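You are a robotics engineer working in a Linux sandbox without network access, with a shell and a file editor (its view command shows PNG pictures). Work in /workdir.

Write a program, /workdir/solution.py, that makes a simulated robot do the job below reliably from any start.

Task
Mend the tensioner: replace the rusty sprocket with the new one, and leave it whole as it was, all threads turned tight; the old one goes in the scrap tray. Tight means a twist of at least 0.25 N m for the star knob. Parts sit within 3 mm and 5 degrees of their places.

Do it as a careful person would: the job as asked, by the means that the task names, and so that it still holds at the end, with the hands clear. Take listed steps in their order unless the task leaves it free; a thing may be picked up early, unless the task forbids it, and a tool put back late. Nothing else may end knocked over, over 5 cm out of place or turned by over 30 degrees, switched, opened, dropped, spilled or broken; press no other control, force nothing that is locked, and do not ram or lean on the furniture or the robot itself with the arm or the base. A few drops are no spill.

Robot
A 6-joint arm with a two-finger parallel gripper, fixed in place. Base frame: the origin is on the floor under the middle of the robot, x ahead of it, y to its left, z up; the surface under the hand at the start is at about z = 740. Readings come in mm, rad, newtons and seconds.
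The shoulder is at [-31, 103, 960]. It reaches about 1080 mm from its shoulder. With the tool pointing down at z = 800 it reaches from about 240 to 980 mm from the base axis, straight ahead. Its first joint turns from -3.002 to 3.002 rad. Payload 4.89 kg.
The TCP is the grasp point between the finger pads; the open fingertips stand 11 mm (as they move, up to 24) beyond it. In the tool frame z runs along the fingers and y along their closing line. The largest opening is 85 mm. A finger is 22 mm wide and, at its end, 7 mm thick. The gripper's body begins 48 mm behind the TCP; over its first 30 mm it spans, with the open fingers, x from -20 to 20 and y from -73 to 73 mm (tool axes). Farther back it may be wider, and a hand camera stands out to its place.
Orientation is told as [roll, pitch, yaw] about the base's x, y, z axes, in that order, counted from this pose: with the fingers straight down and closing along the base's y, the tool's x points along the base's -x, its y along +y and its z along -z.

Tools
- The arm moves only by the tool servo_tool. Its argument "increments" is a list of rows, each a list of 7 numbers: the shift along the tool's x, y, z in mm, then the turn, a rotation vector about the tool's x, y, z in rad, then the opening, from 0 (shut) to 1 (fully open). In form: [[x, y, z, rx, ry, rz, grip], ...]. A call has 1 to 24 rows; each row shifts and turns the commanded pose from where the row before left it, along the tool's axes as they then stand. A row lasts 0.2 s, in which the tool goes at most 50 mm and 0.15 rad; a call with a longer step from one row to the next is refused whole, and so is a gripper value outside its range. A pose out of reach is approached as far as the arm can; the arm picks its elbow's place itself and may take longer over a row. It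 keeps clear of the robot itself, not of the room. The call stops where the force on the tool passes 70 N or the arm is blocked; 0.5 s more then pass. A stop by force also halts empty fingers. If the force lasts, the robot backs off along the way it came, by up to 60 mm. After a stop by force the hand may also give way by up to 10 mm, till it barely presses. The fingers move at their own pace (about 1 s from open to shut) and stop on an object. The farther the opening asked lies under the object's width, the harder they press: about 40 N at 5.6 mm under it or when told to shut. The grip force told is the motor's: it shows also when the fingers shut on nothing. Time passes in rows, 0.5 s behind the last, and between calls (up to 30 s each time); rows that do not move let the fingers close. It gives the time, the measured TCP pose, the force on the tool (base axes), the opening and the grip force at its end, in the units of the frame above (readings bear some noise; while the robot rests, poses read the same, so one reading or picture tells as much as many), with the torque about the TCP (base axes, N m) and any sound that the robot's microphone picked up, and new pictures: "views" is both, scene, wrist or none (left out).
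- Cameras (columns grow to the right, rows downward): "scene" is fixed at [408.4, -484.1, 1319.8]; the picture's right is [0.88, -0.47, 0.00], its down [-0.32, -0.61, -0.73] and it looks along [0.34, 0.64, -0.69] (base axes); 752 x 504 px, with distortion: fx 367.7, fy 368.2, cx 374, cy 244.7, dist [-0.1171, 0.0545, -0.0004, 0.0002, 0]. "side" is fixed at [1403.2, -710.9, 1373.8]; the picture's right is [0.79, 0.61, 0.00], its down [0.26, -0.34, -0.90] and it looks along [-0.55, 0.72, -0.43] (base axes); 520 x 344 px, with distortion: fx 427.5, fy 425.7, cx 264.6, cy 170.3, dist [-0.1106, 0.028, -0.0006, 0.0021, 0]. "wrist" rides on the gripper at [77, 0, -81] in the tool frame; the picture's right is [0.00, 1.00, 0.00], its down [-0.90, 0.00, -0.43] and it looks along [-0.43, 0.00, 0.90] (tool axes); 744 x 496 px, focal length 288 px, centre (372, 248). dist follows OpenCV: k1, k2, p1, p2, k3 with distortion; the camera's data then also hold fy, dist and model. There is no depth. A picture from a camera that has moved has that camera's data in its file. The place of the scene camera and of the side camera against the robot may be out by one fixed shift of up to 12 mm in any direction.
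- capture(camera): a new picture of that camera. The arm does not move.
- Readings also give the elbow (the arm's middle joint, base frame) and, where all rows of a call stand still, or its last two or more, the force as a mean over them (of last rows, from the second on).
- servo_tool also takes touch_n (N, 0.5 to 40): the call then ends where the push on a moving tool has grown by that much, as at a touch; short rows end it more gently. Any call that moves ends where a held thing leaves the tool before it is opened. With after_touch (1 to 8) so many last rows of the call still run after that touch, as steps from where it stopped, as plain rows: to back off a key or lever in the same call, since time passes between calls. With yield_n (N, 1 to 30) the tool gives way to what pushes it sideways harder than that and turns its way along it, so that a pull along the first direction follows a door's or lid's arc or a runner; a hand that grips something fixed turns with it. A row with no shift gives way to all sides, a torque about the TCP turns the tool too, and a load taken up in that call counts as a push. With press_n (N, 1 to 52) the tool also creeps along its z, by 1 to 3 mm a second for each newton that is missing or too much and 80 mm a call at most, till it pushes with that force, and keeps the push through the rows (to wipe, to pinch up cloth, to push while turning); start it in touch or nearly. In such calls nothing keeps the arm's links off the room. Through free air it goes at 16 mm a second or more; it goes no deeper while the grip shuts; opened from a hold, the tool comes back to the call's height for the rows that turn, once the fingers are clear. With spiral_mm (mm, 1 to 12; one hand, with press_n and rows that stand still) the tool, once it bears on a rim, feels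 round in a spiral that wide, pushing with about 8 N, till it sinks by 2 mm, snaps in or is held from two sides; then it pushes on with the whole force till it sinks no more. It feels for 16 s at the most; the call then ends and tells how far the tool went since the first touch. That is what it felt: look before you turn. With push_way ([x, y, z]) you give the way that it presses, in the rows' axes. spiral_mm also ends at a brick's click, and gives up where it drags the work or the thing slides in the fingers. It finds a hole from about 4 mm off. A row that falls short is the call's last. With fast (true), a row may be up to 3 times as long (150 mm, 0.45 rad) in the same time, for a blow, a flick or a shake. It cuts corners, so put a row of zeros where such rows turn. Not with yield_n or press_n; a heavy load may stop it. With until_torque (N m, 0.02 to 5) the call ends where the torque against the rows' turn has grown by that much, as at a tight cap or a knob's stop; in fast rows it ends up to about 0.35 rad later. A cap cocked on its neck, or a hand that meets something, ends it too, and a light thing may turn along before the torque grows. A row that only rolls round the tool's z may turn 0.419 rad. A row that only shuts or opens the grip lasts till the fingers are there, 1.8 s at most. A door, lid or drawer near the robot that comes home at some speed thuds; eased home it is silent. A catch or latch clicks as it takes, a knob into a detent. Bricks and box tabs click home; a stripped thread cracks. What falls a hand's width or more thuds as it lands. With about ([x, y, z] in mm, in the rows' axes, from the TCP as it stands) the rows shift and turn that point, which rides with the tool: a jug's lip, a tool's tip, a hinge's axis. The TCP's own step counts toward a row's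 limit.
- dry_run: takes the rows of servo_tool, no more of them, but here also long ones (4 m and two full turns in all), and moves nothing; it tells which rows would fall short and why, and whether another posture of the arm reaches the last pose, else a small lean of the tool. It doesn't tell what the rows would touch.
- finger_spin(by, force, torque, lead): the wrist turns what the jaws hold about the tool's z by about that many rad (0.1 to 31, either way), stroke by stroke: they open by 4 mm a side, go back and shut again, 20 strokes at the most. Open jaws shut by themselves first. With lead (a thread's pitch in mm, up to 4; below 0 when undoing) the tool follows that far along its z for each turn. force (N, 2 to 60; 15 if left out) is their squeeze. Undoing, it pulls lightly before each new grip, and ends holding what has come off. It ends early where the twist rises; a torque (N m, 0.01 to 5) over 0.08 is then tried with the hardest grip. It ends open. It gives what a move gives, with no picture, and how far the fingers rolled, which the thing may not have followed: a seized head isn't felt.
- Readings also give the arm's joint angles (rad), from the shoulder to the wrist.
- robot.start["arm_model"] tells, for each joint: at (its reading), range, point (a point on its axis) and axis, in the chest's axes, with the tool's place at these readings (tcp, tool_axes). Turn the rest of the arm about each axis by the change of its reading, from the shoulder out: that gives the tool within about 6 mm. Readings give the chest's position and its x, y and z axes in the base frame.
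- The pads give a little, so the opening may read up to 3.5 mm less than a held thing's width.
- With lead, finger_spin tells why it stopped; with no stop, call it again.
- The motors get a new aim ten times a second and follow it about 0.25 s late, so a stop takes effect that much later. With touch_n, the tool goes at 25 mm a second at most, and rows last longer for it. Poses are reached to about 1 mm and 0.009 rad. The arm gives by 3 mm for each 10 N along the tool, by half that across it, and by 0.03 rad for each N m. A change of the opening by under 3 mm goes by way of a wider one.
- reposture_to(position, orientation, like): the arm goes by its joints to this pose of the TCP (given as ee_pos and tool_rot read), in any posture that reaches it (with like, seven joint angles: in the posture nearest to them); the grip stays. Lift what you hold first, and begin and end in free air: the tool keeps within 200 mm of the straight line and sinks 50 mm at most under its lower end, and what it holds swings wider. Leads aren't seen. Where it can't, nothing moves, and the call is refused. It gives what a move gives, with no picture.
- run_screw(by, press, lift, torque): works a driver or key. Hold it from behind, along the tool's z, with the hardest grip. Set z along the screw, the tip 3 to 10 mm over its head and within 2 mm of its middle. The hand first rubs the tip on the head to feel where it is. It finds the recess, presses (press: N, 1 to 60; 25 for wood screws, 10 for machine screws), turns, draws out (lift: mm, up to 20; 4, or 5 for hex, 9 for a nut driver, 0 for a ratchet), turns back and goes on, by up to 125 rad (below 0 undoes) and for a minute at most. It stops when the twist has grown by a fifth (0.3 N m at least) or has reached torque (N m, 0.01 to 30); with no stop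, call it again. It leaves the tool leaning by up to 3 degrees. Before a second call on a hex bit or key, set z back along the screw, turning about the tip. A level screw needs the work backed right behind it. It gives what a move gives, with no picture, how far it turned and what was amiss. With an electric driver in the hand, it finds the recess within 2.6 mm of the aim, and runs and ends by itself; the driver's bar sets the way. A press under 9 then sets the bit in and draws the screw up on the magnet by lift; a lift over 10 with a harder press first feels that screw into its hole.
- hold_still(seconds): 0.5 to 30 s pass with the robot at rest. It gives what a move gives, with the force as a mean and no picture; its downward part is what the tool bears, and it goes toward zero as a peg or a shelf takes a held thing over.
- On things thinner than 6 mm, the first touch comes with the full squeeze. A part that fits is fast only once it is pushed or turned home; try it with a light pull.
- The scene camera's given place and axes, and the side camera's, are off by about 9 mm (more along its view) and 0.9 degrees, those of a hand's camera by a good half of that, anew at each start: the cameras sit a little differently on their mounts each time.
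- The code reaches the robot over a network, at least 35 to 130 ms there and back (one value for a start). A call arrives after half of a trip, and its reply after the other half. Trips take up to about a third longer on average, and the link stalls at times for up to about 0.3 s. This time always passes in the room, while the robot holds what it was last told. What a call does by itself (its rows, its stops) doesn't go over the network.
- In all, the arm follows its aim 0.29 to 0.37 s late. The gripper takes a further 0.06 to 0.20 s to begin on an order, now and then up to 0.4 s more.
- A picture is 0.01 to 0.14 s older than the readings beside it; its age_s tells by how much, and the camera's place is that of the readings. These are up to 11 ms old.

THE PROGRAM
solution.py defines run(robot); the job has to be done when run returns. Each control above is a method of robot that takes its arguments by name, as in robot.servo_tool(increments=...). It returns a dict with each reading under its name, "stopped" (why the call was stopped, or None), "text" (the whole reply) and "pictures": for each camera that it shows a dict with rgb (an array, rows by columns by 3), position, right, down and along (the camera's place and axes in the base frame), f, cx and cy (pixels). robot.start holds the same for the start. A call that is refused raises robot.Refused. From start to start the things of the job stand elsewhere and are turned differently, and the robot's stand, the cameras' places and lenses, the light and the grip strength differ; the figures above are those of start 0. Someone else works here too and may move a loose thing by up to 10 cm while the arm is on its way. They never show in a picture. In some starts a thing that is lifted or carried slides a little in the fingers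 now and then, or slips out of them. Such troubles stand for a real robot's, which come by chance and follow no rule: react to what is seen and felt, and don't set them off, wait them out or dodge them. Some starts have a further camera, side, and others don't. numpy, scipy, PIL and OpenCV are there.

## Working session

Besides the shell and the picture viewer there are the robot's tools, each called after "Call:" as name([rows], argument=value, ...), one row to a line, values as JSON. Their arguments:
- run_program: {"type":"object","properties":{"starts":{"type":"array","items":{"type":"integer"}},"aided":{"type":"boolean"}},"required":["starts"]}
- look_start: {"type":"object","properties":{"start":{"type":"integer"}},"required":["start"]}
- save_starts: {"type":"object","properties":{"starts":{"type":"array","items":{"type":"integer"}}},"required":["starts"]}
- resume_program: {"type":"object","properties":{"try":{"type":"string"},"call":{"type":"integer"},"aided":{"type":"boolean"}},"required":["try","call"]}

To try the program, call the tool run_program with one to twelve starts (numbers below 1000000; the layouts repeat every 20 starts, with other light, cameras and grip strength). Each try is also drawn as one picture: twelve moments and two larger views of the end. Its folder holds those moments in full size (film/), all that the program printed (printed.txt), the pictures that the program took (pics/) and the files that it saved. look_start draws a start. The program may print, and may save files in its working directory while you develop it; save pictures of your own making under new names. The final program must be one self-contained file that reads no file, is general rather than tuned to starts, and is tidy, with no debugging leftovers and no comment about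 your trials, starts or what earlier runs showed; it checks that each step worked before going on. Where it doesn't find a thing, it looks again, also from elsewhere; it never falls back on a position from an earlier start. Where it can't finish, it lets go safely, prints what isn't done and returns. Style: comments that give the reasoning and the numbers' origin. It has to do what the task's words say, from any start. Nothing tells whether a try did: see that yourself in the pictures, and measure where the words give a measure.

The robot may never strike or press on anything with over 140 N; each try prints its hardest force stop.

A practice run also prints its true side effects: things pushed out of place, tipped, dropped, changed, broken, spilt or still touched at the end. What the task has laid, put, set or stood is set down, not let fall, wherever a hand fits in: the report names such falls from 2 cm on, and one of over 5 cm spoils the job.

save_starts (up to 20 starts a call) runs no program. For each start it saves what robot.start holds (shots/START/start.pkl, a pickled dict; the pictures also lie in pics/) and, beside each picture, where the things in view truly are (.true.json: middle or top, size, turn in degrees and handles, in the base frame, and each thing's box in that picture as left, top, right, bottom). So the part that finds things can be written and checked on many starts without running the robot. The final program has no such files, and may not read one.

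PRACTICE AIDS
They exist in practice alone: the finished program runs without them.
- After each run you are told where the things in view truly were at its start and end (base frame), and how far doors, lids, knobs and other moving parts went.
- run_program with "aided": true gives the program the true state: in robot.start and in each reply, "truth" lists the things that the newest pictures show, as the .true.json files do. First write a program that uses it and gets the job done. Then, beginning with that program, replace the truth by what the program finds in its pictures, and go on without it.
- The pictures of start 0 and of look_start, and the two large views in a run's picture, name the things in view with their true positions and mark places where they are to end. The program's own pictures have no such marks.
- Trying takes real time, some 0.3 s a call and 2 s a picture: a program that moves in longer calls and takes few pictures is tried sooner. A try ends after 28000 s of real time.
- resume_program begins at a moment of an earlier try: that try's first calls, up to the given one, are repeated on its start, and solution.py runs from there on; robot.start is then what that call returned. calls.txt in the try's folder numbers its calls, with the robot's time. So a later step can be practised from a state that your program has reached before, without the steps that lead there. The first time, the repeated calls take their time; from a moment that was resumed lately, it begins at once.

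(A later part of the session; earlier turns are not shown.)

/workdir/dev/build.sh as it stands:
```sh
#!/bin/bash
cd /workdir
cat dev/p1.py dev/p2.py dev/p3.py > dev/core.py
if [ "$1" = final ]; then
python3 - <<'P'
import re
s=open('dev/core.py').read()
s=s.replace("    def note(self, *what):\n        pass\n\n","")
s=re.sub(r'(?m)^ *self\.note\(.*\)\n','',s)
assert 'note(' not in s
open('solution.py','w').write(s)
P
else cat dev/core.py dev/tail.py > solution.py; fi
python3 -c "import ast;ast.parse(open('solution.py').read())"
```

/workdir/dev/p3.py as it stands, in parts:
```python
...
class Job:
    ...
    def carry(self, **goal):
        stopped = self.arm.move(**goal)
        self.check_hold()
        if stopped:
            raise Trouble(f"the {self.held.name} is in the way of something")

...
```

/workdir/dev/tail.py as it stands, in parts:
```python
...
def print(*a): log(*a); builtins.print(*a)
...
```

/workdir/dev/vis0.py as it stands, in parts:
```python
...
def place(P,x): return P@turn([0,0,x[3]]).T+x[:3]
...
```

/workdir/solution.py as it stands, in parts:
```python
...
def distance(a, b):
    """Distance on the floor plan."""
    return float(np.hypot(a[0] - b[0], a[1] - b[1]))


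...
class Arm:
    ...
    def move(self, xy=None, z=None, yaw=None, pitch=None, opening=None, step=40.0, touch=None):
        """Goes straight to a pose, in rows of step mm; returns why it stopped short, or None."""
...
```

```bash
cd /workdir && sed -n 330,680p solution.py
```

```text
GUARD_HOLES = (25.0, -45.0)  # along the guard: for the axle, for the pin
TRAY_HALF, TRAY_RIM, TRAY_FLOOR = 65.0, 30.0, 4.0


def guard_shape(length=119.3, width=54.0, height=14.6, sheet=2.6):
    """A U channel along x with its open side down."""
    half = ([(y, height - sheet) for y in np.linspace(0, width / 2 - sheet, 9)[1:]]
            + [(width / 2 - sheet, 0.5)] + [(width / 2, z) for z in np.linspace(0.5, height - 0.7, 5)]
            + [(y, height) for y in np.linspace(width / 2 - 0.7, 0, 9)[:-1]])
    profile = half + [(-y, z) for y, z in reversed(half)]
    return [Outline([[(x, y, z) for y, z in profile] for x in np.linspace(-length / 2, length / 2, 31)],
                    "yellow", 0.05)]


def knob_shape():
    """The black six-lobed head, a lobe along x. The metal boss under it hardly shows."""
    lobes = 17.5 + 2.0 * np.cos(6 * np.linspace(0, 2 * np.pi, 96, endpoint=False))
    return [Outline([circle(8.0, 27.0, 96)] + [circle(lobes, z, 96) for z in (24.6, 19.4, 14.2)], "dark", 0.03)]


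def tray_shape():
    """A square with rounded corners."""
    around = circle(1.0, 0.0, 80)
    radius = TRAY_HALF / np.sum(np.abs(around) ** 12, axis=1) ** (1 / 12)
    return [Outline([circle(radius, z, 80) for z in (0.0, TRAY_RIM)], "red", 0.04)]


@dataclass(eq=False)
class Part:
    name: str
    shape: list
    half: tuple     # half its length and width
    height: float
    width: float    # between the pads, where it is gripped
    tips: float     # the fingertips' height over its foot when it is gripped
    waist: float    # the height at which it is widest
    seat: float     # its foot's height when it is mounted
    period: float   # the turn after which it grips the same; 0 for round parts


# A sprocket shows as the black seal of its bearing, between two metal races.
SEAL = [Rim(8.8, 20.0, -1, 0.05), Rim(13.5, 20.0, 1, 0.015)]
KNOB = Part("star knob", knob_shape(), (20, 20), 27.5, 39.0, 11.0, 19.4, 60.7, np.pi / 3)
GUARD = Part("chain guard", guard_shape(), (60, 27), 14.6, 54.0, 3.0, 8.0, 46.1, np.pi)
# The collar mirrors what is over it, so it may be lighter or darker than what is around it.
# Its rims show at the foot of their chamfers.
BUSH = [Rim(6.25, 11.3, 0, 0.02), Rim(11.0, 11.3, 0, 0.02)]
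COLLAR = Part("spacer collar", BUSH, (11, 11), 12.0, 22.0, 2.5, 6.0, 46.0, 0)
OLD = Part("rusty sprocket", SEAL, (29, 29), 20.0, 33.5, 9.5, 3.5, 26.0, 0)
NEW = Part("new sprocket", SEAL, (29, 29), 20.0, 33.5, 9.5, 3.5, 26.0, 0)
TRAY = Part("scrap tray", tray_shape(), (TRAY_HALF, TRAY_HALF), TRAY_RIM, 0, 0, 0, 0, np.pi / 2)


def resting(tilt=0.0, height=0.0, yaws=(0,)):
    """Poses tilted about y, by their yaws in degrees; a knob then lies on two of its lobes."""
    tilted = pose([0, 0, 0], turn([0, tilt, 0]) @ turn(KNOB.period / 2 * UP))
    return [upright((0, 0), height, np.radians(yaw)) @ tilted for yaw in yaws]


# How a round part may come to rest after a fall: the edges that it then shows, and its poses.
# A sprocket shows the same seal when it is upside down; it may also lean on the tray's wall.
BOSS_END = [Rim(9.3, 0.0, -1, 0.05), Rim(5.0, 0.0, 1, 0.05)]
BARREL = [Outline([circle(11.0, z, 48) for z in np.linspace(0, 12, 7)], "light", 0.02)]
RESTS = {KNOB: [(KNOB.shape, resting(yaws=(0, 20, 40))),
                (KNOB.shape, resting(1.03, 8.1, range(0, 360, 20))),
                (KNOB.shape, resting(np.pi / 2, 17.0, range(0, 360, 20))),
                (KNOB.shape + BOSS_END, resting(np.pi, KNOB.height, (0, 20, 40)))],
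         COLLAR: [(BUSH, resting()), (BARREL, resting(np.pi / 2, 11.0, range(0, 180, 15)))],
         **{part: [(SEAL, resting()), (SEAL, resting(0.7, 18.0, range(0, 360, 30)))] for part in (OLD, NEW)}}


LEAST_LEAN, MOST_LEAN = -0.48, 1.22  # the hand's pitches at which its camera and its body still clear the bench


@dataclass
class Grip:
    point: np.ndarray  # where the pads pinch the part
    yaw: float
    width: float
    lean: float = 0.0        # the hand's pitch when it grips
    lean_after: float = 0.0  # and when it sets the part down

    def tips(self, bench):
        """The hand's pose at its fingertips, which reach 10 mm past the pinch where the bench lets them."""
        lean = turn([0, self.lean, 0])
        return upright(self.point, max(self.point[2] - 10, bench + 2), self.yaw) @ pose([0, 0, 0], lean)


def fallen_grips(part, at):
    """The ways to grip a part in this pose from above. Leaning the hand afterwards turns it upright."""
    waist, tilt, widest = apply(at, part.waist * UP), tilt_of(at), 2 * part.half[1]
    yaws = yaw_of(at) + np.arange(0, 6.28, part.period or np.pi / 12)
    away = bearing(-at[:2, 2])  # at this yaw a lying part's top is toward the camera, which a lean raises
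    if part is GUARD:
        return [Grip(apply(at, [x, 0, part.waist]), yaw, widest) for x in (0, -22, 22, -44, 44) for yaw in yaws]
    if part is KNOB and tilt > 2.6:
        # By its boss. The wrist leans by little over a quarter turn in all, which gets it onto its side.
        return [Grip(at[:3, 3] + 1.5 * UP, yaw, 19.0, LEAST_LEAN, MOST_LEAN) for yaw in np.arange(24) * np.pi / 12]
    if part is KNOB and tilt > 0.5:
        return [Grip(waist, away, widest, 0.0, min(tilt, MOST_LEAN))]
    if part is COLLAR and tilt > 0.5:
        # 1 rad is twice what tips it onto a face. Gripped by its faces, it only gets to where there is room.
        return [grip for yaw in (away, away + np.pi)
                for grip in (Grip(waist, yaw, widest, 0.0, 1.0), Grip(waist, yaw + np.pi / 2, part.height))]
    return [Grip(waist, yaw, widest) for yaw in yaws]


# ---------------------------------------------------------------- finding parts in a picture

def peaks(score, places, count, gap):
    """The places of the highest local maxima, best first; gap is in cells."""
    top = (score >= cv2.dilate(score, np.ones((gap, gap)))) & (score > 0)
    return places[top][np.argsort(-score[top])[:count]]


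def edge_guesses(shape, poses, view, half):
    """The poses, shifted by up to half to where the picture's gradients run across all the shape's edges."""
    centre, cell, reach = poses[0][:2, 3], 0.8, 50
    level = apply(poses[0], shape[0].points)[:, 2].mean()
    scores = np.inf
    for edge in shape:
        image, valid, places = view.plan(edge.channel, centre, level, half, cell)
        image = cv2.GaussianBlur(image, (0, 0), 0.8)
        # Gradients and normals are complex numbers here. Faint steps count less, strong ones no more.
        gradient = (cv2.Scharr(image, cv2.CV_32F, 1, 0) + 1j * cv2.Scharr(image, cv2.CV_32F, 0, 1)) / 32
        gradient *= valid / (np.abs(gradient) + 0.02)
        votes = []
        for at in poses:
            points, normals = edge.visible(view, at)
            pixels = view.project(apply(at, points))
            xy, beyond = (view.on_plane(p, level)[:, :2] - centre for p in (pixels, pixels + normals))
            outward = np.exp(1j * np.angle((beyond - xy) @ [1, 1j]))
            # Where the step may go either way, the doubled angle makes both ways count alike.
            field, wanted = (gradient, edge.sign * outward) if edge.sign else (gradient ** 2, outward ** 2)
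            kernel = np.zeros((2 * reach + 1, 2 * reach + 1), complex)
            column, row = np.clip(np.round(xy / cell).astype(int) + reach, 0, 2 * reach).T
            np.add.at(kernel, (row, column), wanted / len(wanted))
            votes.append(sum(cv2.filter2D(np.float32(of(field)), -1, cv2.GaussianBlur(of(kernel), (0, 0), 0.7))
                             for of in (np.real, np.imag)))
        scores = np.minimum(scores, votes)
    best = np.dstack([places - centre, scores.argmax(axis=0)])
    return [upright((x, y), 0) @ poses[int(k)] for x, y, k in peaks(scores.max(axis=0) - 0.1, best, 4, 9)]


def knob_guesses(view, centre, z, half):
    """Places of black patches of the head's size, each with the head's turn."""
    dark, valid, places = view.plan("dark", centre, z + 21, half, 1.0)
    black = ((dark > 0.6) & valid).astype(np.float32)
    radius = np.hypot(*np.meshgrid(*[np.arange(-32, 33)] * 2))
    disc, ring = radius < 17, (radius > 25) & (radius < 32)
    score = cv2.filter2D(black, -1, disc / disc.sum() - ring / ring.sum())
    guesses = []
    for xy in peaks(score - 0.3, places, 3, 21):
        turns = [upright(xy, z, yaw) for yaw in np.arange(6) * KNOB.period / 6]
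        lobes = [view.sample("dark", view.project(apply(at, circle(18.0, 22.0, 6)))).mean() for at in turns]
        guesses.append(turns[int(np.argmax(lobes))])
    return guesses


def box_guesses(part, view, z):
    """Poses of the yellow or red patches, those whose size is nearest to the part's first."""
    guesses = []
    for patch in view.patches(part.shape[0].channel):
        points = view.on_plane(patch, z + 0.7 * part.height)[:, :2]
        middle, size, angle = cv2.minAreaRect(points.astype(np.float32))
        if size[0] < size[1]:
            size, angle = size[::-1], angle + 90
        misfit = np.abs(np.log(np.maximum(size, 1) / (2 * np.array(part.half) + 5))).sum()
        if misfit < 1.2:
            guesses.append((misfit, upright(middle, z, np.radians(angle))))
    return [at for _, at in sorted(guesses, key=lambda guess: guess[0])]


def facing_axle(view, guard):
    """The guard's pose with x toward its axle hole, told by where its top is not yellow."""
    both = [guard, nudged(guard, np.pi * np.r_[0, 0, 0, UP])]
    spots = np.concatenate([circle(2.0, GUARD.height, 8) + [x, 0, 0] for x in GUARD_HOLES])
    return min(both, key=lambda at: view.sample("yellow", view.project(apply(at, spots))).mean())


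def colours_fit(part, view, at):
    """Tells apart what has the same edges: the two sprockets, and the knob's top from its underside."""
    if part is KNOB:
        # The head is black from every side; only upside down does the knob show its bright boss.
        upside_down = tilt_of(at) > 2.6
        spots = circle(7.0, 0.0 if upside_down else KNOB.height if tilt_of(at) < 0.5 else KNOB.waist)
        return (np.median(view.sample("dark", view.project(apply(at, spots)))) < 0.45) == upside_down
    if part in (OLD, NEW):
        r, g, b = np.median(view.sample("rgb", view.project(apply(at, circle(20.5, 7.0)))), axis=0)
        return (r > 1.35 * g and r > 1.5 * b) == (part is OLD)
    return True


def refine(part, view, at, play=4.0, reaches=(5, 3, 2, 2)):
    """The pose of an upright part at a known height, and how well the picture bears it out."""
    at, = fit([(part.shape, at, [play, play, 0, 0, 0, 0.2 if part.period else 0])], [view], reaches)
    return at, support(part.shape, at, view) * colours_fit(part, view, at)


def detect(part, view, centre, z, half):
    """All poses within half of centre at which the part stands upright on the level z, best first."""
    if part in (GUARD, TRAY):
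        guesses = [at for at in box_guesses(part, view, z) if distance(at[:3, 3], centre) < 1.5 * half]
        fits = [refine(part, view, at, 10.0, (14, 9, 5, 3, 2)) for at in guesses[:3]]
    else:
        guesses = (knob_guesses(view, centre, z, half) if part is KNOB
                   else edge_guesses(part.shape, [upright(centre, z)], view, half))
        fits = [refine(part, view, at, 2.0, (3, 2, 2)) for at in guesses]
    least = 0.3 if part is TRAY else 0.6
    poses = [at for at, share in sorted(fits, key=lambda f: -f[1]) if share > least]
    return [facing_axle(view, at) for at in poses] if part is GUARD else poses


def refine_fallen(part, shape, views, guess):
    """As refine, for a part at any height and tilt."""
    reaches = (14, 9, 5, 3, 2) if part is GUARD else (6, 4, 3, 2, 2)
    at, = fit([(shape, guess, [6, 6, 6, 0.1, 0.1, 0.2])], views, reaches)
    share = np.mean([support(shape, at, view) * colours_fit(part, view, at) for view in views])
    # The collar's edges are so plain that others may pass for them; it rests flat or on its side.
    return at, share * (part is not COLLAR or abs(tilt_of(at) - tilt_of(guess)) < 0.4)


def fallen_guesses(part, view, centre, z, half):
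    """The shapes and poses in which the part may have come to rest on the level z, near centre."""
    if part is GUARD:
        return [(part.shape, at) for at in box_guesses(part, view, z)[:2] if distance(at[:2, 3], centre) < half + 60]
    return [(shape, at) for shape, poses in RESTS[part]
            for at in edge_guesses(shape, [upright(centre, z) @ at for at in poses], view, half)]


# ---------------------------------------------------------------- the arm

class Trouble(Exception):
    """A step has not worked, but may be tried again."""


class Arm:
    """Moves to absolute poses. Rows count from the commanded pose, so that pose is tracked here."""

    def __init__(self, robot):
        self.robot, self.reading = robot, robot.start
        self.aim = self.state
        self.opening, self.pitch = self.reading["gripper_width"], 0.0
        self.mount = inverse(self.tool) @ camera_pose(self.picture())

    @property
    def tool(self):
        return tool_pose(self.reading)

    @property
    def state(self):
        """The measured x, y, z, roll, pitch and yaw."""
        state = np.r_[self.reading["ee_pos"], self.reading["tool_rot"]]
        state[5] = self.unwound(state[5])
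        return state

    def unwound(self, yaw, most=np.pi):
        """The yaw counted on from the first joint's, so that no turn runs into the wrist's stop."""
        first = self.reading["joint angles"][0]
        return first + np.clip(wrap(yaw - first), -most, most)

    def holds(self, width):
        """Fingers that have lost a part may still press on something thinner, such as the stud."""
        return self.reading["grip_force"] > 5 and self.reading["gripper_width"] > 0.7 * width

    def picture(self, camera="wrist"):
        return self.robot.capture(camera=camera)["pictures"][camera]

    def look(self):
        return View(self.picture(), self.mount, self.tool, self.reading["gripper_width"])

    def send(self, rows, **options):
        grip = float(np.clip(self.opening / FULL_OPENING, 0, 1))
        self.reading = self.robot.servo_tool(increments=[[*map(float, row), grip] for row in rows], **options)
        # A row that falls short ends the call too, but only the reply's text says so.
        return self.reading["stopped"] or ("out of reach" if "out of reach" in self.reading["text"] else None)

    def move(self, xy=None, z=None, yaw=None, pitch=None, opening=None, step=40.0, touch=None):
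        """Goes straight to a pose, in rows of step mm; returns why it stopped short, or None."""
        self.opening = self.opening if opening is None else opening
        self.pitch = self.pitch if pitch is None else pitch
        goal = self.aim.copy()
        goal[:2] = goal[:2] if xy is None else xy[:2]
        goal[2] = goal[2] if z is None else z
        goal[3:] = 0.0, self.pitch, goal[5] if yaw is None else self.unwound(yaw, 2.95)  # it stops at 3.05
        way = goal - self.aim
        count = int(np.ceil(max(np.linalg.norm(way[:3]) / step, np.abs(way[3:]).sum() / 0.14, 1)))
        states = self.aim + np.outer(np.linspace(0, 1, count + 1), way)
        poses = [tool_pose({"ee_pos": s[:3], "tool_rot": s[3:]}) for s in states]
        steps = [inverse(a) @ b for a, b in zip(poses, poses[1:])]
        rows = [np.r_[s[:3, 3], Rotation.from_matrix(s[:3, :3]).as_rotvec()] for s in steps]
        rows.append(np.zeros(6))  # lets the arm come to rest
        for first in range(0, len(rows), 24):
            stopped = self.send(rows[first:first + 24], **({"touch_n": touch} if touch else {}))
            if stopped:
                # The commanded pose stays on the line, about as far along as the tool got.
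                scale = np.r_[1, 1, 1, 300, 300, 300] ** 2
                share = np.sum((self.state - self.aim) * way * scale) / max(np.sum(way * way * scale), 1e-9)
                self.aim = self.aim + share * way
                if np.linalg.norm((self.state - self.aim)[:3]) > 3:
                    self.aim = self.state
                return stopped
        self.aim = goal
        return None

    def go(self, *args, **options):
        """A move through free air."""
        stopped = self.move(*args, **options)
        if stopped:
            raise Trouble(f"a move ended early ({stopped})")

    def settle(self, xy, z, yaw=None, within=0.3):
        """Poses are reached to 1 mm but read to 0.1 mm, so the error is fed back a few times."""
        yaw = self.aim[5] if yaw is None else yaw
        for _ in range(7):
            self.go(xy, z, yaw, step=15)
            error = self.state - self.aim
            tilted = np.abs(error[3:]) > 0.006
            if np.hypot(*error[:2]) < within and np.abs(error[3:]).max() < 0.012:
                return
            self.aim = self.aim + error * np.r_[0.6, 0.6, 0.3, 0.5 * tilted]

    def lower(self, z, touch=5.0):
        """Goes down gently till something is touched, at most to z; tells whether something was."""
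        return self.move(z=z, step=3, touch=touch) is not None

    def fingers(self, opening):
        self.opening = opening
        return self.send([np.zeros(6)] * 3)

    def spin(self, **options):
        self.reading = self.robot.finger_spin(**options)
        self.aim = self.state
        self.opening = 0.0 if self.reading["grip_force"] > 5 else self.reading["gripper_width"]
        return self.reading["stopped"]

    def feel_in(self):
        """Lets a part that bears on a rim feel round for its hole."""
        self.send([np.zeros(6)] * 5, press_n=10, spiral_mm=4)
        self.aim = self.state


# ---------------------------------------------------------------- the job

BENCH_GUESS = 740.0  # from the robot's description; measured once the tensioner is found
NEAR, FAR = 450.0, 960.0  # the hand's radius: nearer, the elbow may meet the robot's own body
TRAVEL = 130.0       # the empty hand's TCP over the bench: its tips then clear the knob by 17 mm
SLIDE = 13.0         # the pads overlap a part by no more, so it cannot slide farther and stay held
CARRY = STUD_TOP + SLIDE + 2  # a carried part's foot over the bench
GAP = 16.0           # the fingers open by this much more than a part's width
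TIGHT = 0.42         # N m: well over the 0.25 asked, under the 0.6 at which the pads slip
```

```bash
cd /workdir && sed -n 1,330p dev/p3.py
```

```text
# ---------------------------------------------------------------- the job

BENCH_GUESS = 740.0  # from the robot's description; measured once the tensioner is found
NEAR, FAR = 450.0, 960.0  # the hand's radius: nearer, the elbow may meet the robot's own body
TRAVEL = 130.0       # the empty hand's TCP over the bench: its tips then clear the knob by 17 mm
SLIDE = 13.0         # the pads overlap a part by no more, so it cannot slide farther and stay held
CARRY = STUD_TOP + SLIDE + 2  # a carried part's foot over the bench
GAP = 16.0           # the fingers open by this much more than a part's width
TIGHT = 0.42         # N m: well over the 0.25 asked, under the 0.6 at which the pads slip


def at_radius(xy, least, most):
    radius = np.hypot(*xy[:2])
    return np.asarray(xy[:2]) * np.clip(radius, least, most) / radius


class Job:
    def __init__(self, robot):
        self.robot, self.arm = robot, Arm(robot)
        self.bench = BENCH_GUESS
        self.frame = None    # the tensioner's frame, on the bench under the axle
        self.ahead = 0.0     # the hand's usual yaw: across the tensioner, its camera on the robot's side
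        self.stack = {OLD, COLLAR, GUARD, KNOB}  # what is, or may be, on the axle
        self.seen = {}       # where the loose things last were
        self.held = None     # the part in the hand
        self.grasp = None    # its pose in the tool's frame
        self.width = 0.0     # its width between the pads
        self.spots = []      # free places for it
        self.twist = 0.0     # what the knob took

    # ------------------------------------------------------------ getting about

    @property
    def axle(self):
        return self.frame[:2, 3]

    def beside(self, along, ahead):
        """A place by its distances from the axle: along the tensioner, and across it away from the robot."""
        return self.axle + along * self.frame[:2, 0] + ahead * heading(self.ahead)

    def seat(self, part):
        """The part's pose when it is mounted."""
        return self.frame @ pose([-GUARD_HOLES[0] if part is GUARD else 0.0, 0.0, part.seat])

    def travel(self, xy, z, yaw, opening=FULL_OPENING):
        """Up, across and down, so that the empty hand passes over all that is on the bench."""
        arm, safe = self.arm, self.bench + TRAVEL
        if arm.aim[2] < safe - 1:
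            arm.go(z=safe, step=20)
        arm.go(xy, max(z, safe), yaw, 0.0, opening)
        if z < safe:
            arm.go(z=z, step=20)

    def overlook(self, xy, height=200.0):
        """A picture from above with xy in the middle of what the fingers leave free.

        The hand stays on the near side of the instruction card, which leans behind the tensioner.
        """
        forward = heading(self.ahead)
        spot = xy[:2] + 20 * forward
        spot = spot - max(0.0, (spot - self.axle) @ forward - 130) * forward
        self.travel(at_radius(spot, NEAR, FAR - 80), self.bench + height, self.ahead)
        return self.arm.look()

    def obstacles(self, but):
        """What stands on the bench, as boxes: pose of the foot, half length, half width, height."""
        boxes = [(self.frame @ pose([-36, 0, 0]), 80, 40, 10),    # the base plate
                 (self.frame @ pose([-34, 0, 0]), 56, 22, 20),    # the slide
                 (self.frame @ pose([-118, 0, 0]), 37, 17, 42),   # the adjusting bolt and its bracket
                 (self.frame @ pose([-70, 0, 0]), 9, 9, 70),      # the pin
                 (self.frame, 7, 7, STUD_TOP)]
        for part, at in [(part, self.seat(part)) for part in self.stack] + list(self.seen.items()):
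            if part is TRAY:
                walls = [upright((TRAY_HALF - 3) * heading(t), 0, t) for t in np.arange(4) * np.pi / 2]
                boxes += [(at @ wall, 3, TRAY_HALF, TRAY_RIM) for wall in walls]
            elif part not in but:
                boxes.append((at, *part.half, part.height))
        return boxes

    def clearance(self, points, *but):
        return min(np.linalg.norm(np.maximum(np.abs(apply(inverse(box), points)) - size, 0), axis=-1).min()
                   for box, *size in self.obstacles(but))

    def hand_room(self, part, tips, opening):
        """The least gap between the hand and anything but the part; tips is its pose at the fingertips."""
        half = opening / 2
        # The hand's half widths in x and y at some heights over its fingertips; the last is its camera.
        levels = [(0, 11, half + 7), (20, 11, half + 13), (38, 19, half + 24), (60, 20, 68), (75, 20, 73), (95, 90, 30)]
        points = [(sx * x, sy * y, z) for z, x, y in levels for sx in (-1, 1) for sy in np.linspace(-1, 1, 9)]
        return self.clearance(apply(tips, points), part)

    def room(self, part, at, yaw):
        """That gap when the hand is about to grip the part upright at this pose."""
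        return self.hand_room(part, upright(at[:2, 3], at[2, 3] + part.tips, yaw), part.width + GAP)

    def grip_yaw(self, part, at):
        """Of the yaws that grip the part, the one nearest to the usual that leaves the hand room."""
        period = part.period or np.pi / 12
        base = wrap(yaw_of(at) - self.ahead, period) if part.period else 0.0
        turns = [t for t in base + period * np.arange(-7, 8) if abs(t) < 1.75]
        wrist = wrap(self.ahead - bearing(at[:2, 3]))  # its joint should stay near the middle of its range
        return self.ahead + max(turns, key=lambda t: min(self.room(part, at, self.ahead + t), 15)
                                - 2 * abs(t) - 0.5 * abs(t + wrist))

    def stays_put(self, part, at):
        """Looks again from 70 mm aside. A drawing on the card is off the level, and so seems to move."""
        arm = self.arm
        aside = heading(arm.aim[5] + np.pi / 2)
        aside = aside * np.copysign(70, aside @ (at[:2, 3] - arm.aim[:2]))
        arm.go(at_radius(arm.aim[:2] + aside, NEAR, FAR - 60))
        again, share = refine(part, arm.look(), at)
        return share > 0.45 and distance(again[:2, 3], at[:2, 3]) < 4

    # ------------------------------------------------------------ finding the tensioner

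    def find_tensioner(self):
        """Looks with the hand's camera at whatever any camera shows that may be the guard."""
        arm, level, height = self.arm, self.bench + GUARD.seat, self.bench + 290
        views = [View(picture, camera_pose(picture)) for name, picture in self.robot.start["pictures"].items()
                 if name != "wrist"] + [arm.look()]
        hints = [at[:2, 3] for view in views for at in box_guesses(GUARD, view, level)[:3]]
        hints = [xy for xy in hints if NEAR < np.hypot(*xy) < FAR]
        # Hints on which several cameras agree come first; the card shows yellow guards too.
        hints = sorted(hints, key=lambda xy: np.hypot(*xy) - 1000 * sum(distance(xy, o) < 70 for o in hints))
        for hint in hints + [650 * heading(t) for t in (0, -0.6, -1.2, 0.6, 1.2)]:
            # Till the tensioner is sure, the hand stays high and near the robot, and only leans to look.
            for angle in np.linspace(bearing(arm.aim), bearing(hint), 5)[1:-1]:
                if abs(bearing(hint) - angle) > 0.3:
                    arm.move(520 * heading(angle), height, angle, 0.0)
            spot = 520 * heading(bearing(hint))
            lean = np.arctan2(np.hypot(*hint) - 440, 330) - 0.35  # the camera itself leans by 0.45 rad
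            if arm.move(spot, height, bearing(hint), -max(lean, 0), FULL_OPENING):
                continue
            view = arm.look()
            for guess in box_guesses(GUARD, view, level)[:3]:
                guard, share = refine(GUARD, view, guess, 10.0, (10, 6, 3, 2))
                if (share > 0.5 and NEAR < np.hypot(*guard[:2, 3]) < FAR and self.stays_put(GUARD, guard)
                        and self.measure(facing_axle(view, guard))):
                    return
        raise Trouble("the tensioner is nowhere to be seen")

    def measure(self, guard):
        """Fits guard, knob and the hand camera's mount together, to pictures from all round.

        The mount is given to some 5 mm only, and the parts' holes leave less than 1 mm of play.
        """
        arm = self.arm
        across = np.copysign(np.pi / 2, heading(yaw_of(guard) + np.pi / 2) @ guard[:2, 3])
        middle, views = apply(guard, [10, 0, 0])[:2], []
        # Turn, height, lean and stand-off. Turning shows the mount's offset across the tool, leaning
        # that along it; no edge lies along the pixel rows, where it would snap to them.
        for turned, height, lean, back in ((0.2, 200, 0, 20), (1.75, 135, 0, 0), (0.8, 150, -0.45, 30),
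                                           (-0.25, 130, 0, -10), (-0.9, 170, 0.35, -70), (-1.75, 135, 0, 0)):
            yaw = yaw_of(guard) + across + turned
            arm.go(middle - back * heading(yaw), self.bench + height, yaw, lean)
            views.append(arm.look())
        mount_play = [6, 6, 6, 0.012, 0.012, 0.012]
        guard, = fit([(GUARD.shape, guard, [15, 15, 10, 0, 0, 0.1])], views, (24, 16, 10, 6, 3), mount_play)
        on_guard = guard @ pose([GUARD_HOLES[0], 0, GUARD.height])
        knobs = [refine(KNOB, views[3], nudged(on_guard, [0, 0, 0, 0, 0, t]), 1.0, (3, 2))
                 for t in np.arange(3) * KNOB.period / 3]
        knob = max(knobs, key=lambda f: f[1])[0]
        guard, knob = fit([(GUARD.shape, guard, [3, 3, 3, 0, 0, 0.05]), (KNOB.shape, knob, [3, 3, 3, 0, 0, 0.2])],
                          views, (3, 2, 2), mount_play)
        for part, at in ((GUARD, guard), (KNOB, knob)):
            if np.median([support(part.shape, at, view) for view in views]) < 0.6:
                return False
        arm.mount = views[0].mount
        self.bench = guard[2, 3] - GUARD.seat
        self.frame = upright(knob[:2, 3], self.bench, yaw_of(guard))
        self.ahead = yaw_of(guard) + across
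        return True

    # ------------------------------------------------------------ finding loose things

    def sightings(self, part, view, centre, half):
        """The poses near centre at which this picture shows the part, on the bench or in the tray."""
        found = []
        for level in (0.0, TRAY_FLOOR) if part is OLD else (0.0,):
            for at in detect(part, view, centre, self.bench + level, half):
                # No part is inside another, but a falling one may have knocked the light collar away.
                if part is TRAY or (self.clearance(at[:3, 3], part, COLLAR) > 1 and self.in_tray(at) == (level > 0)):
                    found.append(at)
        return found

    def in_tray(self, at):
        return TRAY in self.seen and np.abs(apply(inverse(self.seen[TRAY]), at[:3, 3])[:2]).max() < TRAY_HALF - 8

    def places_to_look(self, part):
        """Where a loose thing last was, then all over the bench near the tensioner."""
        around = ((80, 60), (80, -130), (-180, -130), (-180, 60), (300, 60), (300, -130), (-50, -320))
        return ([self.seen[part][:2, 3]] if part in self.seen else []) + [self.beside(*place) for place in around]

    def find(self, part):
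        for xy in self.places_to_look(part):
            for at in self.sightings(part, self.overlook(xy), xy, 220):
                known = part in self.seen and distance(at[:2, 3], self.seen[part][:2, 3]) < 5
                if part is TRAY or known or self.stays_put(part, at):
                    self.seen[part] = at
                    return at
        raise Trouble(f"the {part.name} is not in sight")

    def free_spots(self, part):
        """Poses with bare bench around part and hand, nearest to the axle first, and away from the card."""
        along = self.frame[:2, 0]
        for place in ((-20, -110), (-200, -110), (180, -110), (-20, -200)):
            centre = self.beside(*place)
            rgb, valid, places = self.overlook(centre, 230).plan("rgb", centre, self.bench, 240, 2.0)
            light = cv2.GaussianBlur(rgb.mean(axis=2), (0, 0), 0.8)
            steps = cv2.morphologyEx(light, cv2.MORPH_GRADIENT, np.ones((3, 3))) > 0.16
            tinted = cv2.blur(np.ptp(rgb, axis=2), (3, 3)) > 0.15 * light
            bare = np.pad(valid & ~steps & ~tinted & (light > 0.5), 1)
            gap = 2.0 * cv2.distanceTransform(bare.astype(np.uint8), cv2.DIST_L2, 5)[1:-1, 1:-1]
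            # An oblong part needs that gap at both its ends as well.
            ends = (part.half[0] - part.half[1]) * np.outer((-1, 0, 1), along) / 2.0
            gap = np.min([cv2.warpAffine(gap, np.c_[np.eye(2), end], gap.shape[::-1]) for end in ends], axis=0)
            spots = []
            for xy in sorted(places[::4, ::4][gap[::4, ::4] > part.half[1] + 38], key=lambda xy: distance(xy, self.axle)):
                at = upright(xy, self.bench, yaw_of(self.frame))
                if (NEAR < np.hypot(*xy) < FAR - 100 and (xy - self.axle) @ heading(self.ahead) < 0
                        and all(distance(xy, spot[:2, 3]) > 80 for spot in spots) and len(spots) < 3
                        and self.room(part, at, self.grip_yaw(part, at)) > 20):
                    spots.append(at)
            if spots:
                return spots
        raise Trouble(f"there is no free place for the {part.name}")

    # ------------------------------------------------------------ gripping and carrying

    def grip_height(self, part, at):
        return at[2, 3] + part.tips + tip_reach(part.width)

    def surround(self, part, at, yaw):
        """Lowers the open fingers round the part."""
        self.arm.settle(at[:2, 3], self.arm.aim[2], yaw, within=0.6)
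        if self.arm.lower(self.grip_height(part, at), touch=8):
            raise Trouble(f"the fingers met something on their way down to the {part.name}")

    def grip(self, part, at):
        """Shuts the fingers on the part, which is at this pose, and notes how it sits in them."""
        self.arm.fingers(0.0)
        if abs(self.arm.reading["gripper_width"] - part.width) > 4.5:
            self.arm.fingers(part.width + GAP)
            raise Trouble(f"the fingers did not find the {part.name}")
        self.held, self.grasp, self.width = part, inverse(self.arm.tool) @ at, part.width
        self.grasp[1, 3] = 0.0  # the fingers centre it
        self.seen.pop(part, None)
        self.stack.discard(part)

    def see_grasp(self):
        """Measures anew how the held knob or guard sits in the fingers: it may have slid down or tipped."""
        view, part = self.arm.look(), self.held
        at = self.foot()
        at = max((nudged(at, [0, 0, -down, 0, 0, t]) for down in np.arange(-3, SLIDE, 1.5)
                  for t in (np.arange(6) * KNOB.period / 6 if part is KNOB else [0])),
                 key=lambda at: support(part.shape, at, view))
        level = pose(at[:3, 3], view.tool[:3, :3])
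        shape = [Carried(edge, inverse(level) @ at) for edge in part.shape]
        play = [1, 0.3, 2, 0, 0.01, 0.1] if part is KNOB else [2, 0.3, 3, 0, 0.05, 0.02]
        moved, = fit([(shape, level, play)], [view], (5, 3, 2, 2))
        self.note("grasp", part.name, (inverse(view.tool) @ moved)[:3, 3] - self.grasp[:3, 3], support(shape, moved, view))
        if support(shape, moved, view) > 0.6:
            self.grasp = inverse(view.tool) @ moved @ inverse(level) @ at

    def foot(self):
        """The held part's pose in the base frame."""
        return self.arm.tool @ self.grasp

    def hand_for(self, at, yaw):
        """The TCP's place at which the held part has the place of at, with the hand at this yaw."""
        return at[:3, 3] - turn(yaw * UP) @ FINGERS_DOWN @ self.grasp[:3, 3]

    def check_hold(self):
        part = self.held
        if not self.arm.holds(self.width):
            self.arm.fingers(self.width + GAP)
            self.held, self.seen[part] = None, upright(self.arm.state[:2], self.bench)
            if distance(self.arm.state, self.axle) < 40:
                self.stack.add(part)
            raise Trouble(f"the {part.name} has left the fingers")

    def carry(self, **goal):
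        stopped = self.arm.move(**goal)
        self.check_hold()
        if stopped:
            raise Trouble(f"the {self.held.name} is in the way of something")

    def bring_over(self, at, yaw):
        """Lifts the held part over the stud's height and takes it across to above at."""
        place = self.hand_for(upright(at[:2, 3], self.bench + CARRY), yaw)
        if self.arm.aim[2] < place[2] - 1:
            self.carry(z=place[2], step=6, touch=30)
        self.carry(xy=place, z=place[2], yaw=yaw, step=25)

    def let_go(self):
        self.arm.fingers(self.arm.reading["gripper_width"] + GAP)
        self.held = None
        self.arm.go(z=self.bench + TRAVEL, step=12)

    def set_down(self, at, yaw):
        """Lowers the held part till it touches the level of at, and lets it go there."""
        part = self.held
        self.bring_over(at, yaw)
        self.arm.lower(self.hand_for(at, yaw)[2] - 6, touch=4)
        self.check_hold()
        if not -5 < self.foot()[2, 3] - at[2, 3] < SLIDE:
            raise Trouble(f"the {part.name} does not come to rest where it should")
        self.seen[part] = upright(self.foot()[:2, 3], at[2, 3], yaw_of(self.foot()))
        self.let_go()

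    def pick_up(self, part):
        """Grips a loose part. It is looked at from close by last of all, as it may have been moved."""
        at = self.find(part)
        for _ in range(4):
            yaw = self.grip_yaw(part, at)
            self.travel(at[:2, 3], self.grip_height(part, at) + 36, yaw, part.width + GAP)
            near = [now for now in self.sightings(part, self.arm.look(), at[:2, 3], 40)
                    if distance(now[:2, 3], at[:2, 3]) < 4]
            if near:
                at = near[0]
                self.surround(part, at, yaw + wrap(yaw_of(at) - yaw, part.period) if part.period else yaw)
                return self.grip(part, at)
            at = self.find(part)
        raise Trouble(f"the {part.name} is not where it was seen")

    # ------------------------------------------------------------ parts that have fallen

    def fallen_poses(self, part, views, centre, half):
```

```bash
cd /workdir && sed -n 330,645p dev/p3.py
```

```text
    def fallen_poses(self, part, views, centre, half):
        """The poses near centre in which the pictures show the part lying on something, best first."""
        fits = [refine_fallen(part, shape, views, at) for level in (0, 18, 38, 60)  # up to the guard's top
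                for shape, at in fallen_guesses(part, views[0], centre, self.bench + level, half)]
        poses = []
        for at, share in sorted(fits, key=lambda f: -f[1]):
            middle = apply(at, [0, 0, part.height / 2])
            over, gap = middle[2] - self.bench, self.clearance(middle, part, COLLAR)
            if share > 0.7 and gap > 2 and over > part.height / 2 - 7 and min(over, gap) < 28:
                poses.append(at)
                self.note("fallen", part.name, len(views), round(share, 2), apply(inverse(self.frame), middle), round(np.degrees(tilt_of(at))))
        return poses

    def find_fallen(self, part):
        """One picture leaves height and tilt open, so each likely place is seen from three sides."""
        tried = []
        for xy in self.places_to_look(part):
            for guess in self.fallen_poses(part, [self.overlook(xy)], xy, 150):
                place = apply(guess, [0, 0, part.height / 2])[:2]
                if all(distance(place, other) > 25 for other in tried):
                    tried.append(place)
                    views = [self.overlook(place + self.beside(*shift) - self.axle, 140)
                             for shift in ((0, 0), (60, -30), (-60, -30))]
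                    for at in self.fallen_poses(part, views, place, 30):
                        return at
        raise Trouble(f"the {part.name} is not in sight")

    def grip_fallen(self, part, at):
        """Grips it in the way that has room and, if it can, rights it; returns the lean for setting it down."""
        arm = self.arm
        self.seen.pop(part, None)

        def merit(grip):
            # Fingers that stop on something 8 mm short of their depth still get a hold.
            deep, shallow = (self.hand_room(part, upright((0, 0), up) @ grip.tips(self.bench), grip.width + 8)
                             for up in (0, 8))
            return (min(deep, 3) + 3 * min(shallow, 3) + 4 * bool(grip.lean_after)
                    - 0.3 * abs(wrap(grip.yaw - self.ahead)) - 0.02 * distance(grip.point, at[:2, 3]))

        grip = max(fallen_grips(part, at), key=merit)
        self.note("grip", grip, merit(grip))
        place = apply(grip.tips(self.bench), tip_reach(grip.width) * UP)
        self.travel(place, self.bench + TRAVEL, grip.yaw, grip.width + 8)
        arm.go(z=place[2] + 45, pitch=grip.lean, step=20)
        arm.settle(place, place[2] + 45, within=0.6)
        if arm.lower(place[2], touch=8):
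            arm.go(z=arm.state[2] + 2)
        arm.fingers(0.0)
        self.held, self.grasp, self.width = part, inverse(arm.tool) @ at, grip.width
        self.check_hold()
        return grip.lean_after

    def rescue(self, part):
        """Takes up a part that lies badly and stands it on free bench, the rusty one in the tray."""
        arm = self.arm
        spot = self.seen[TRAY] if part is OLD else self.free_spots(GUARD)[0]
        lean = self.grip_fallen(part, self.find_fallen(part))
        # The wrist leans over the length of the free place, and not toward the robot, where the arm would dip.
        yaw = bearing(spot[:2, 3]) + wrap(yaw_of(spot) - bearing(spot[:2, 3]), np.pi)
        xy = self.hand_for(spot, yaw)[:2] if part is GUARD else spot[:2, 3] - 30 * lean * heading(yaw)
        self.carry(z=max(arm.aim[2] + 30, self.bench + TRAVEL + 10), step=5, touch=20)
        self.carry(xy=at_radius(xy, 0, FAR - 20), yaw=yaw, pitch=lean, step=25)
        arm.lower(self.bench + 10, touch=4)
        self.check_hold()
        self.seen[part] = upright(self.foot()[:2, 3], self.bench)
        arm.fingers(2 * part.half[1] + 4)  # room for it to settle
        self.let_go()

    # ------------------------------------------------------------ taking apart

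    def on_axle(self, part):
        """The part's pose if it is topmost on the axle, on its seat or higher; else None."""
        arm, seat = self.arm, self.seat(part)
        if not part.period:
            # Steel on steel hardly shows in a picture, so the fingertips feel for it on both sides of
            # the axle, halfway between the stud (10 mm thick) and the part's own rim.
            opening = (10 + part.width) / 2
            tips = tip_reach(opening)
            self.travel(self.axle, self.bench + STUD_TOP + part.height + tips + 5, self.ahead, opening)
            arm.settle(self.axle, arm.aim[2], within=0.8)
            touched = arm.lower(seat[2, 3] + part.height + tips - 5, touch=4)
            foot = arm.state[2] - tips - part.height
            self.note("probe", part.name, touched, foot - seat[2, 3])
            return upright(self.axle, foot) if touched and foot > seat[2, 3] - 2.5 else None
        self.travel(self.beside(0, 8), self.bench + TRAVEL - 10, self.ahead)
        view = arm.look()
        turns = np.arange(4) * KNOB.period / 4 if part is KNOB else [0]
        at = max((nudged(seat, [0, 0, up, 0, 0, t]) for up in (0, 3, 6, 9) for t in turns),
                 key=lambda at: support(part.shape, at, view))
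        play = [0.2, 0.2, 4, 0, 0, 0.3] if part is KNOB else [1, 0.5, 2, 0, 0.03, 0.02]
        at, = fit([(part.shape, at, play)], [view], (5, 3, 2, 2))
        self.note("on axle", part.name, at[:3, 3] - seat[:3, 3], support(part.shape, at, view))
        straight = distance(at[:2, 3], seat[:2, 3]) < 2.5 and tilt_of(at) < 0.06
        return at if straight and support(part.shape, at, view) > 0.5 else None

    def reach_axle(self, part, at):
        """Puts the open fingers round a part on the axle."""
        yaw = self.grip_yaw(part, at) if part is GUARD else self.ahead
        yaw += wrap(yaw_of(at) - yaw, part.period) if part.period else 0.0
        z = self.grip_height(part, at)
        if part.period:
            self.travel(at[:2, 3], z + 24, yaw, part.width + GAP)
        else:
            self.arm.go(z=z + 24, opening=part.width + GAP, step=12)
        self.surround(part, at, yaw)

    def reach_knob(self):
        """Puts the open fingers round the knob on its stud; returns its pose and its height over its seat."""
        at = self.on_axle(KNOB)
        if at is None:
            raise Trouble("the star knob is not on its stud")
        self.reach_axle(KNOB, at)
        return at, at[2, 3] - self.seat(KNOB)[2, 3]

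    def unscrew(self):
        """Turns the knob off its stud, and ends holding it."""
        arm = self.arm
        for _ in range(8):
            at, risen = self.reach_knob()
            stopped = arm.spin(by=-31, force=20, torque=1.0 if risen < 2 else 0.3, lead=-PITCH)
            if stopped and not arm.holds(KNOB.width):
                # The last thread catches unless the knob is pulled: 3 mm are 10 N on the arm's spring.
                self.note("pull stroke")
                self.reach_knob()
                arm.fingers(0.0)
                z = arm.state[2]
                arm.move(z=z + 3)
                arm.move(yaw=arm.aim[5] + 1.2)
                arm.move(z=z + 6)
                if arm.state[2] < z + 4:
                    arm.move(z=z)
                    arm.fingers(KNOB.width + GAP)
            if arm.holds(KNOB.width):
                self.grip(KNOB, upright(self.axle, arm.state[2] - KNOB.tips - tip_reach(KNOB.width), arm.state[5]))
                return self.see_grasp()
        raise Trouble("the star knob does not come off")

    def get(self, part):
        """Ends holding the part, from the axle if it is on there, else from the bench."""
        if self.held is part:
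            return self.check_hold()
        at = self.on_axle(part) if part in self.stack else None
        if at is None:
            self.stack.discard(part)
            try:
                self.pick_up(part)
            except Trouble:
                self.rescue(part)
                raise
        elif part is KNOB:
            self.unscrew()
        else:
            self.reach_axle(part, at)
            self.grip(part, at)

    def put_aside(self, part):
        if self.held is not part:
            self.spots = self.free_spots(part)
        self.get(part)
        self.spots = self.spots[1:] + self.spots[:1]  # so that a second attempt goes elsewhere
        spot = self.spots[-1]
        self.set_down(spot, self.yaw_for(spot) if part is GUARD else self.grip_yaw(part, spot))
        self.find(part)

    def yaw_for(self, at):
        """The hand's yaw at which the held part has the yaw of at."""
        return self.arm.state[5] + wrap(yaw_of(at) - yaw_of(self.foot()))

    def scrapped(self):
        tray = self.find(TRAY)[:2, 3]
        for at in filter(self.in_tray, self.sightings(OLD, self.overlook(tray), tray, 80)):
            self.seen[OLD] = at
            return True
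        return False

    def scrap(self):
        if self.held is not OLD:
            self.find(TRAY)
            if OLD in self.stack or not self.scrapped():
                self.get(OLD)
        if self.held is OLD:
            for _ in range(4):
                tray = self.seen[TRAY][:2, 3]
                # A tray at the end of the arm's reach has 30 mm of play around the sprocket.
                spot = upright(at_radius(tray, 0, max(FAR - 20, np.hypot(*tray) - 22)), self.bench + TRAY_FLOOR)
                self.bring_over(spot, self.ahead)
                now = self.sightings(TRAY, self.arm.look(), tray, 150)
                if not now or distance(now[0][:2, 3], tray) < 8:
                    break
                self.seen[TRAY] = now[0]
            self.set_down(spot, self.ahead)
        if not self.scrapped():
            raise Trouble("the rusty sprocket is not in the tray")

    # ------------------------------------------------------------ putting together

    def insert(self, part):
        """Lowers the part over the stud till it bears on its seat (the knob: on its thread)."""
        arm = self.arm
        self.get(part)
        seat = nudged(self.seat(part), [0, 0, THREAD if part is KNOB else 0, 0, 0, 0])
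        self.bring_over(seat, self.yaw_for(seat) if part is GUARD else self.ahead)
        if part.period:
            self.see_grasp()
        yaw = self.yaw_for(seat) if part is GUARD else self.ahead
        place = self.hand_for(seat, yaw)
        arm.settle(place, place[2] + self.bench + CARRY - 4 - seat[2, 3], yaw)
        arm.lower(place[2] - 4, touch=6)
        self.check_hold()
        if self.foot()[2, 3] > seat[2, 3] + 2:
            arm.feel_in()
            self.check_hold()
            if part.period:
                self.see_grasp()
        # A round part may have slid unseen; well down over the stud it is safe to let go in any case.
        self.note("seated", part.name, self.foot()[:3, 3] - seat[:3, 3])
        if self.foot()[2, 3] > (seat[2, 3] + 2.5 if part.period else self.bench + STUD_TOP - 8):
            raise Trouble(f"the {part.name} does not go down over the stud")
        self.stack.add(part)

    def mount(self, part):
        self.insert(part)
        self.let_go()
        at = self.on_axle(part)
        if at is None or at[2, 3] > self.seat(part)[2, 3] + 2:
            raise Trouble(f"the {part.name} is not on its seat")

    def screw_down(self):
        """Puts the knob on and turns it till it stops on the guard."""
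        self.insert(KNOB)
        self.held, risen = None, THREAD + 2
        while risen > 1.5:
            stopped = self.arm.spin(by=31, force=15, torque=TIGHT, lead=PITCH)
            before, (_, risen) = risen, self.reach_knob()
            if risen > 1.5 and (stopped or risen > before - 1):
                raise Trouble("the star knob does not run down its thread")

    def tighten(self):
        """Turns the knob on in small steps till the wrist, at rest, reads the twist that is wanted."""
        arm = self.arm
        self.reach_knob()
        if not arm.spin(by=13, force=15, torque=TIGHT, lead=PITCH):
            raise Trouble("the star knob does not get tight")
        self.reach_knob()
        arm.fingers(0.0)
        twists = []
        while len(twists) < 40 and max(twists, default=0) < TIGHT:
            arm.move(yaw=arm.aim[5] - 0.015)
            twists.append(arm.reading["moment"][2])
        self.note("twist", twists)
        arm.fingers(KNOB.width + GAP)
        self.twist = max(twists)
        if self.twist < 0.32:  # the 0.25 asked and three times the reading's noise
            raise Trouble("the star knob is not tight")

    def inspect(self):
        """A last look at all that the job has to leave, which also takes the hand clear."""
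        for part in (KNOB, GUARD):
            at = self.on_axle(part)
            if at is None or at[2, 3] > self.seat(part)[2, 3] + 2:
                raise Trouble(f"the {part.name} is not seen on its seat")
        self.scrap()

    # ------------------------------------------------------------ the whole

    def note(self, *what):
        pass

    def steps(self):
        return [("find the tensioner", self.find_tensioner),
                ("find the new sprocket", partial(self.find, NEW)),
                ("find the scrap tray", partial(self.find, TRAY)),
                *[(f"take the {part.name} off", partial(self.put_aside, part)) for part in (KNOB, GUARD, COLLAR)],
                ("put the rusty sprocket in the scrap tray", self.scrap),
                *[(f"put the {part.name} on", partial(self.mount, part)) for part in (NEW, COLLAR, GUARD)],
                ("screw the star knob on", self.screw_down),
                ("tighten the star knob", self.tighten),
                ("check the result", self.inspect)]

    def give_up(self):
        """Sets down whatever is held, and takes the hand clear."""
        arm = self.arm
        if self.held is not None and arm.holds(self.width):
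            if self.spots:
                with suppress(Trouble):
                    self.bring_over(self.spots[0], arm.aim[5])
            arm.lower(self.bench + 20)
        arm.fingers(min(arm.reading["gripper_width"] + GAP, FULL_OPENING))
        arm.move(z=max(arm.aim[2], self.bench + 200), step=12)


def attempt(step, failures, tries=8):
    """Runs a step till it works. Righting a fallen part may take three tries by itself."""
    for _ in range(tries):
        try:
            step()
            return True
        except failures as failure:
            print(f"Trouble: {failure}.")
    return False


def run(robot):
    job = Job(robot)
    steps = job.steps()
    failures = (Trouble, robot.Refused, ValueError, cv2.error)  # the last two from a picture that cannot be read
    while steps and attempt(steps[0][1], failures):
        steps.pop(0)
    if steps:
        attempt(job.give_up, failures, tries=2)
        print("Not done: " + "; ".join(name for name, _ in steps) + ".")
    else:
        print(f"The new sprocket is on, the knob took {job.twist:.2f} N m, and the rusty sprocket is in the tray.")
```

```bash
cd /workdir && python3 - <<'P'
s=open('dev/p3.py').read()
def rep(a,b):
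    global s
    assert s.count(a)==1,(a,s.count(a))
    s=s.replace(a,b)
rep("""        self.spots = []      # free places for it
""","""        self.spots = []      # free places for the part that is being taken off
""")
rep("""        levels = [(0, 11, half + 7), (20, 11, half + 13), (38, 19, half + 24), (60, 20, 68), (75, 20, 73), (95, 90, 30)]
""","""        levels = [(0, 11, half + 7), (20, 11, half + 13), (38, 19, half + 24),
                  (60, 20, 68), (75, 20, 73), (95, 90, 30)]
""")
rep("""            spots = []
            for xy in sorted(places[::4, ::4][gap[::4, ::4] > part.half[1] + 38], key=lambda xy: distance(xy, self.axle)):
""","""            # 38 mm beside the part: an opened finger with its link (32 mm), and some play.
            roomy, spots = places[::4, ::4][gap[::4, ::4] > part.half[1] + 38], []
            for xy in sorted(roomy, key=lambda xy: distance(xy, self.axle)):
""")
rep("""        if self.arm.aim[2] < place[2] - 1:
            self.carry(z=place[2], step=6, touch=30)
""","""        if self.arm.aim[2] < place[2] - 1:
            # The parts weigh a few newtons at most: a pull of 30 N means that something holds fast.
            self.carry(z=place[2], step=6, touch=30)
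""")
rep("""            if share > 0.7 and gap > 2 and over > part.height / 2 - 7 and min(over, gap) < 28:
""","""            # Most edges show, and it is neither inside something, nor under the bench, nor in mid-air.
            if share > 0.7 and gap > 2 and over > part.height / 2 - 7 and min(over, gap) < 28:
""")
rep("""        if abs(self.arm.reading["gripper_width"] - part.width) > 4.5:
""","""        if abs(self.arm.reading["gripper_width"] - part.width) > 4.5:  # the pads give by up to 3.5 mm
""")
rep("""            arm.move(yaw=arm.aim[5] - 0.015)
""","""            arm.move(yaw=arm.aim[5] - 0.015)  # at 0.03 rad for each N m, a step adds 0.5 N m at most
""")
open('dev/p3.py','w').write(s)
P
dev/build.sh final; awk 'length>118{print FILENAME": "FNR": "length}' solution.py; python3 -m pyflakes solution.py 2>&1 | head; grep -n -i -E "trial|start [0-9]|run [0-9]|debug|earlier|truth|open\(" solution.py; md5sum solution.py; cp solution.py dev/final_a.py
```

```text
python3.13: No module named pyflakes
43fcc5f3c56bf6e908567f3b0f258000  solution.py
```

```bash
cd /workdir && sed -i 's/  # at 0.03 rad for each N m, a step adds 0.5 N m at most/  # small, as the arm gives only 0.03 rad for each N m/' dev/p3.py && dev/build.sh final && cp solution.py dev/final_a.py && md5sum solution.py && python3 - <<'P'
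import ast,builtins
src=open('/workdir/solution.py').read()
t=ast.parse(src)
# crude unused-name check
defs={n.name for n in ast.walk(t) if isinstance(n,(ast.FunctionDef,ast.ClassDef))}
defs|={x.id for n in t.body if isinstance(n,ast.Assign) for tt in n.targets for x in ast.walk(tt) if isinstance(x,ast.Name)}
used={n.id for n in ast.walk(t) if isinstance(n,ast.Name) and isinstance(n.ctx,ast.Load)}|{n.attr for n in ast.walk(t) if isinstance(n,ast.Attribute)}
print(sorted(defs-used))
P
```

```text
c8a2a93ae329f2054a5e2d344974d4be  solution.py
['__init__', 'run']
```

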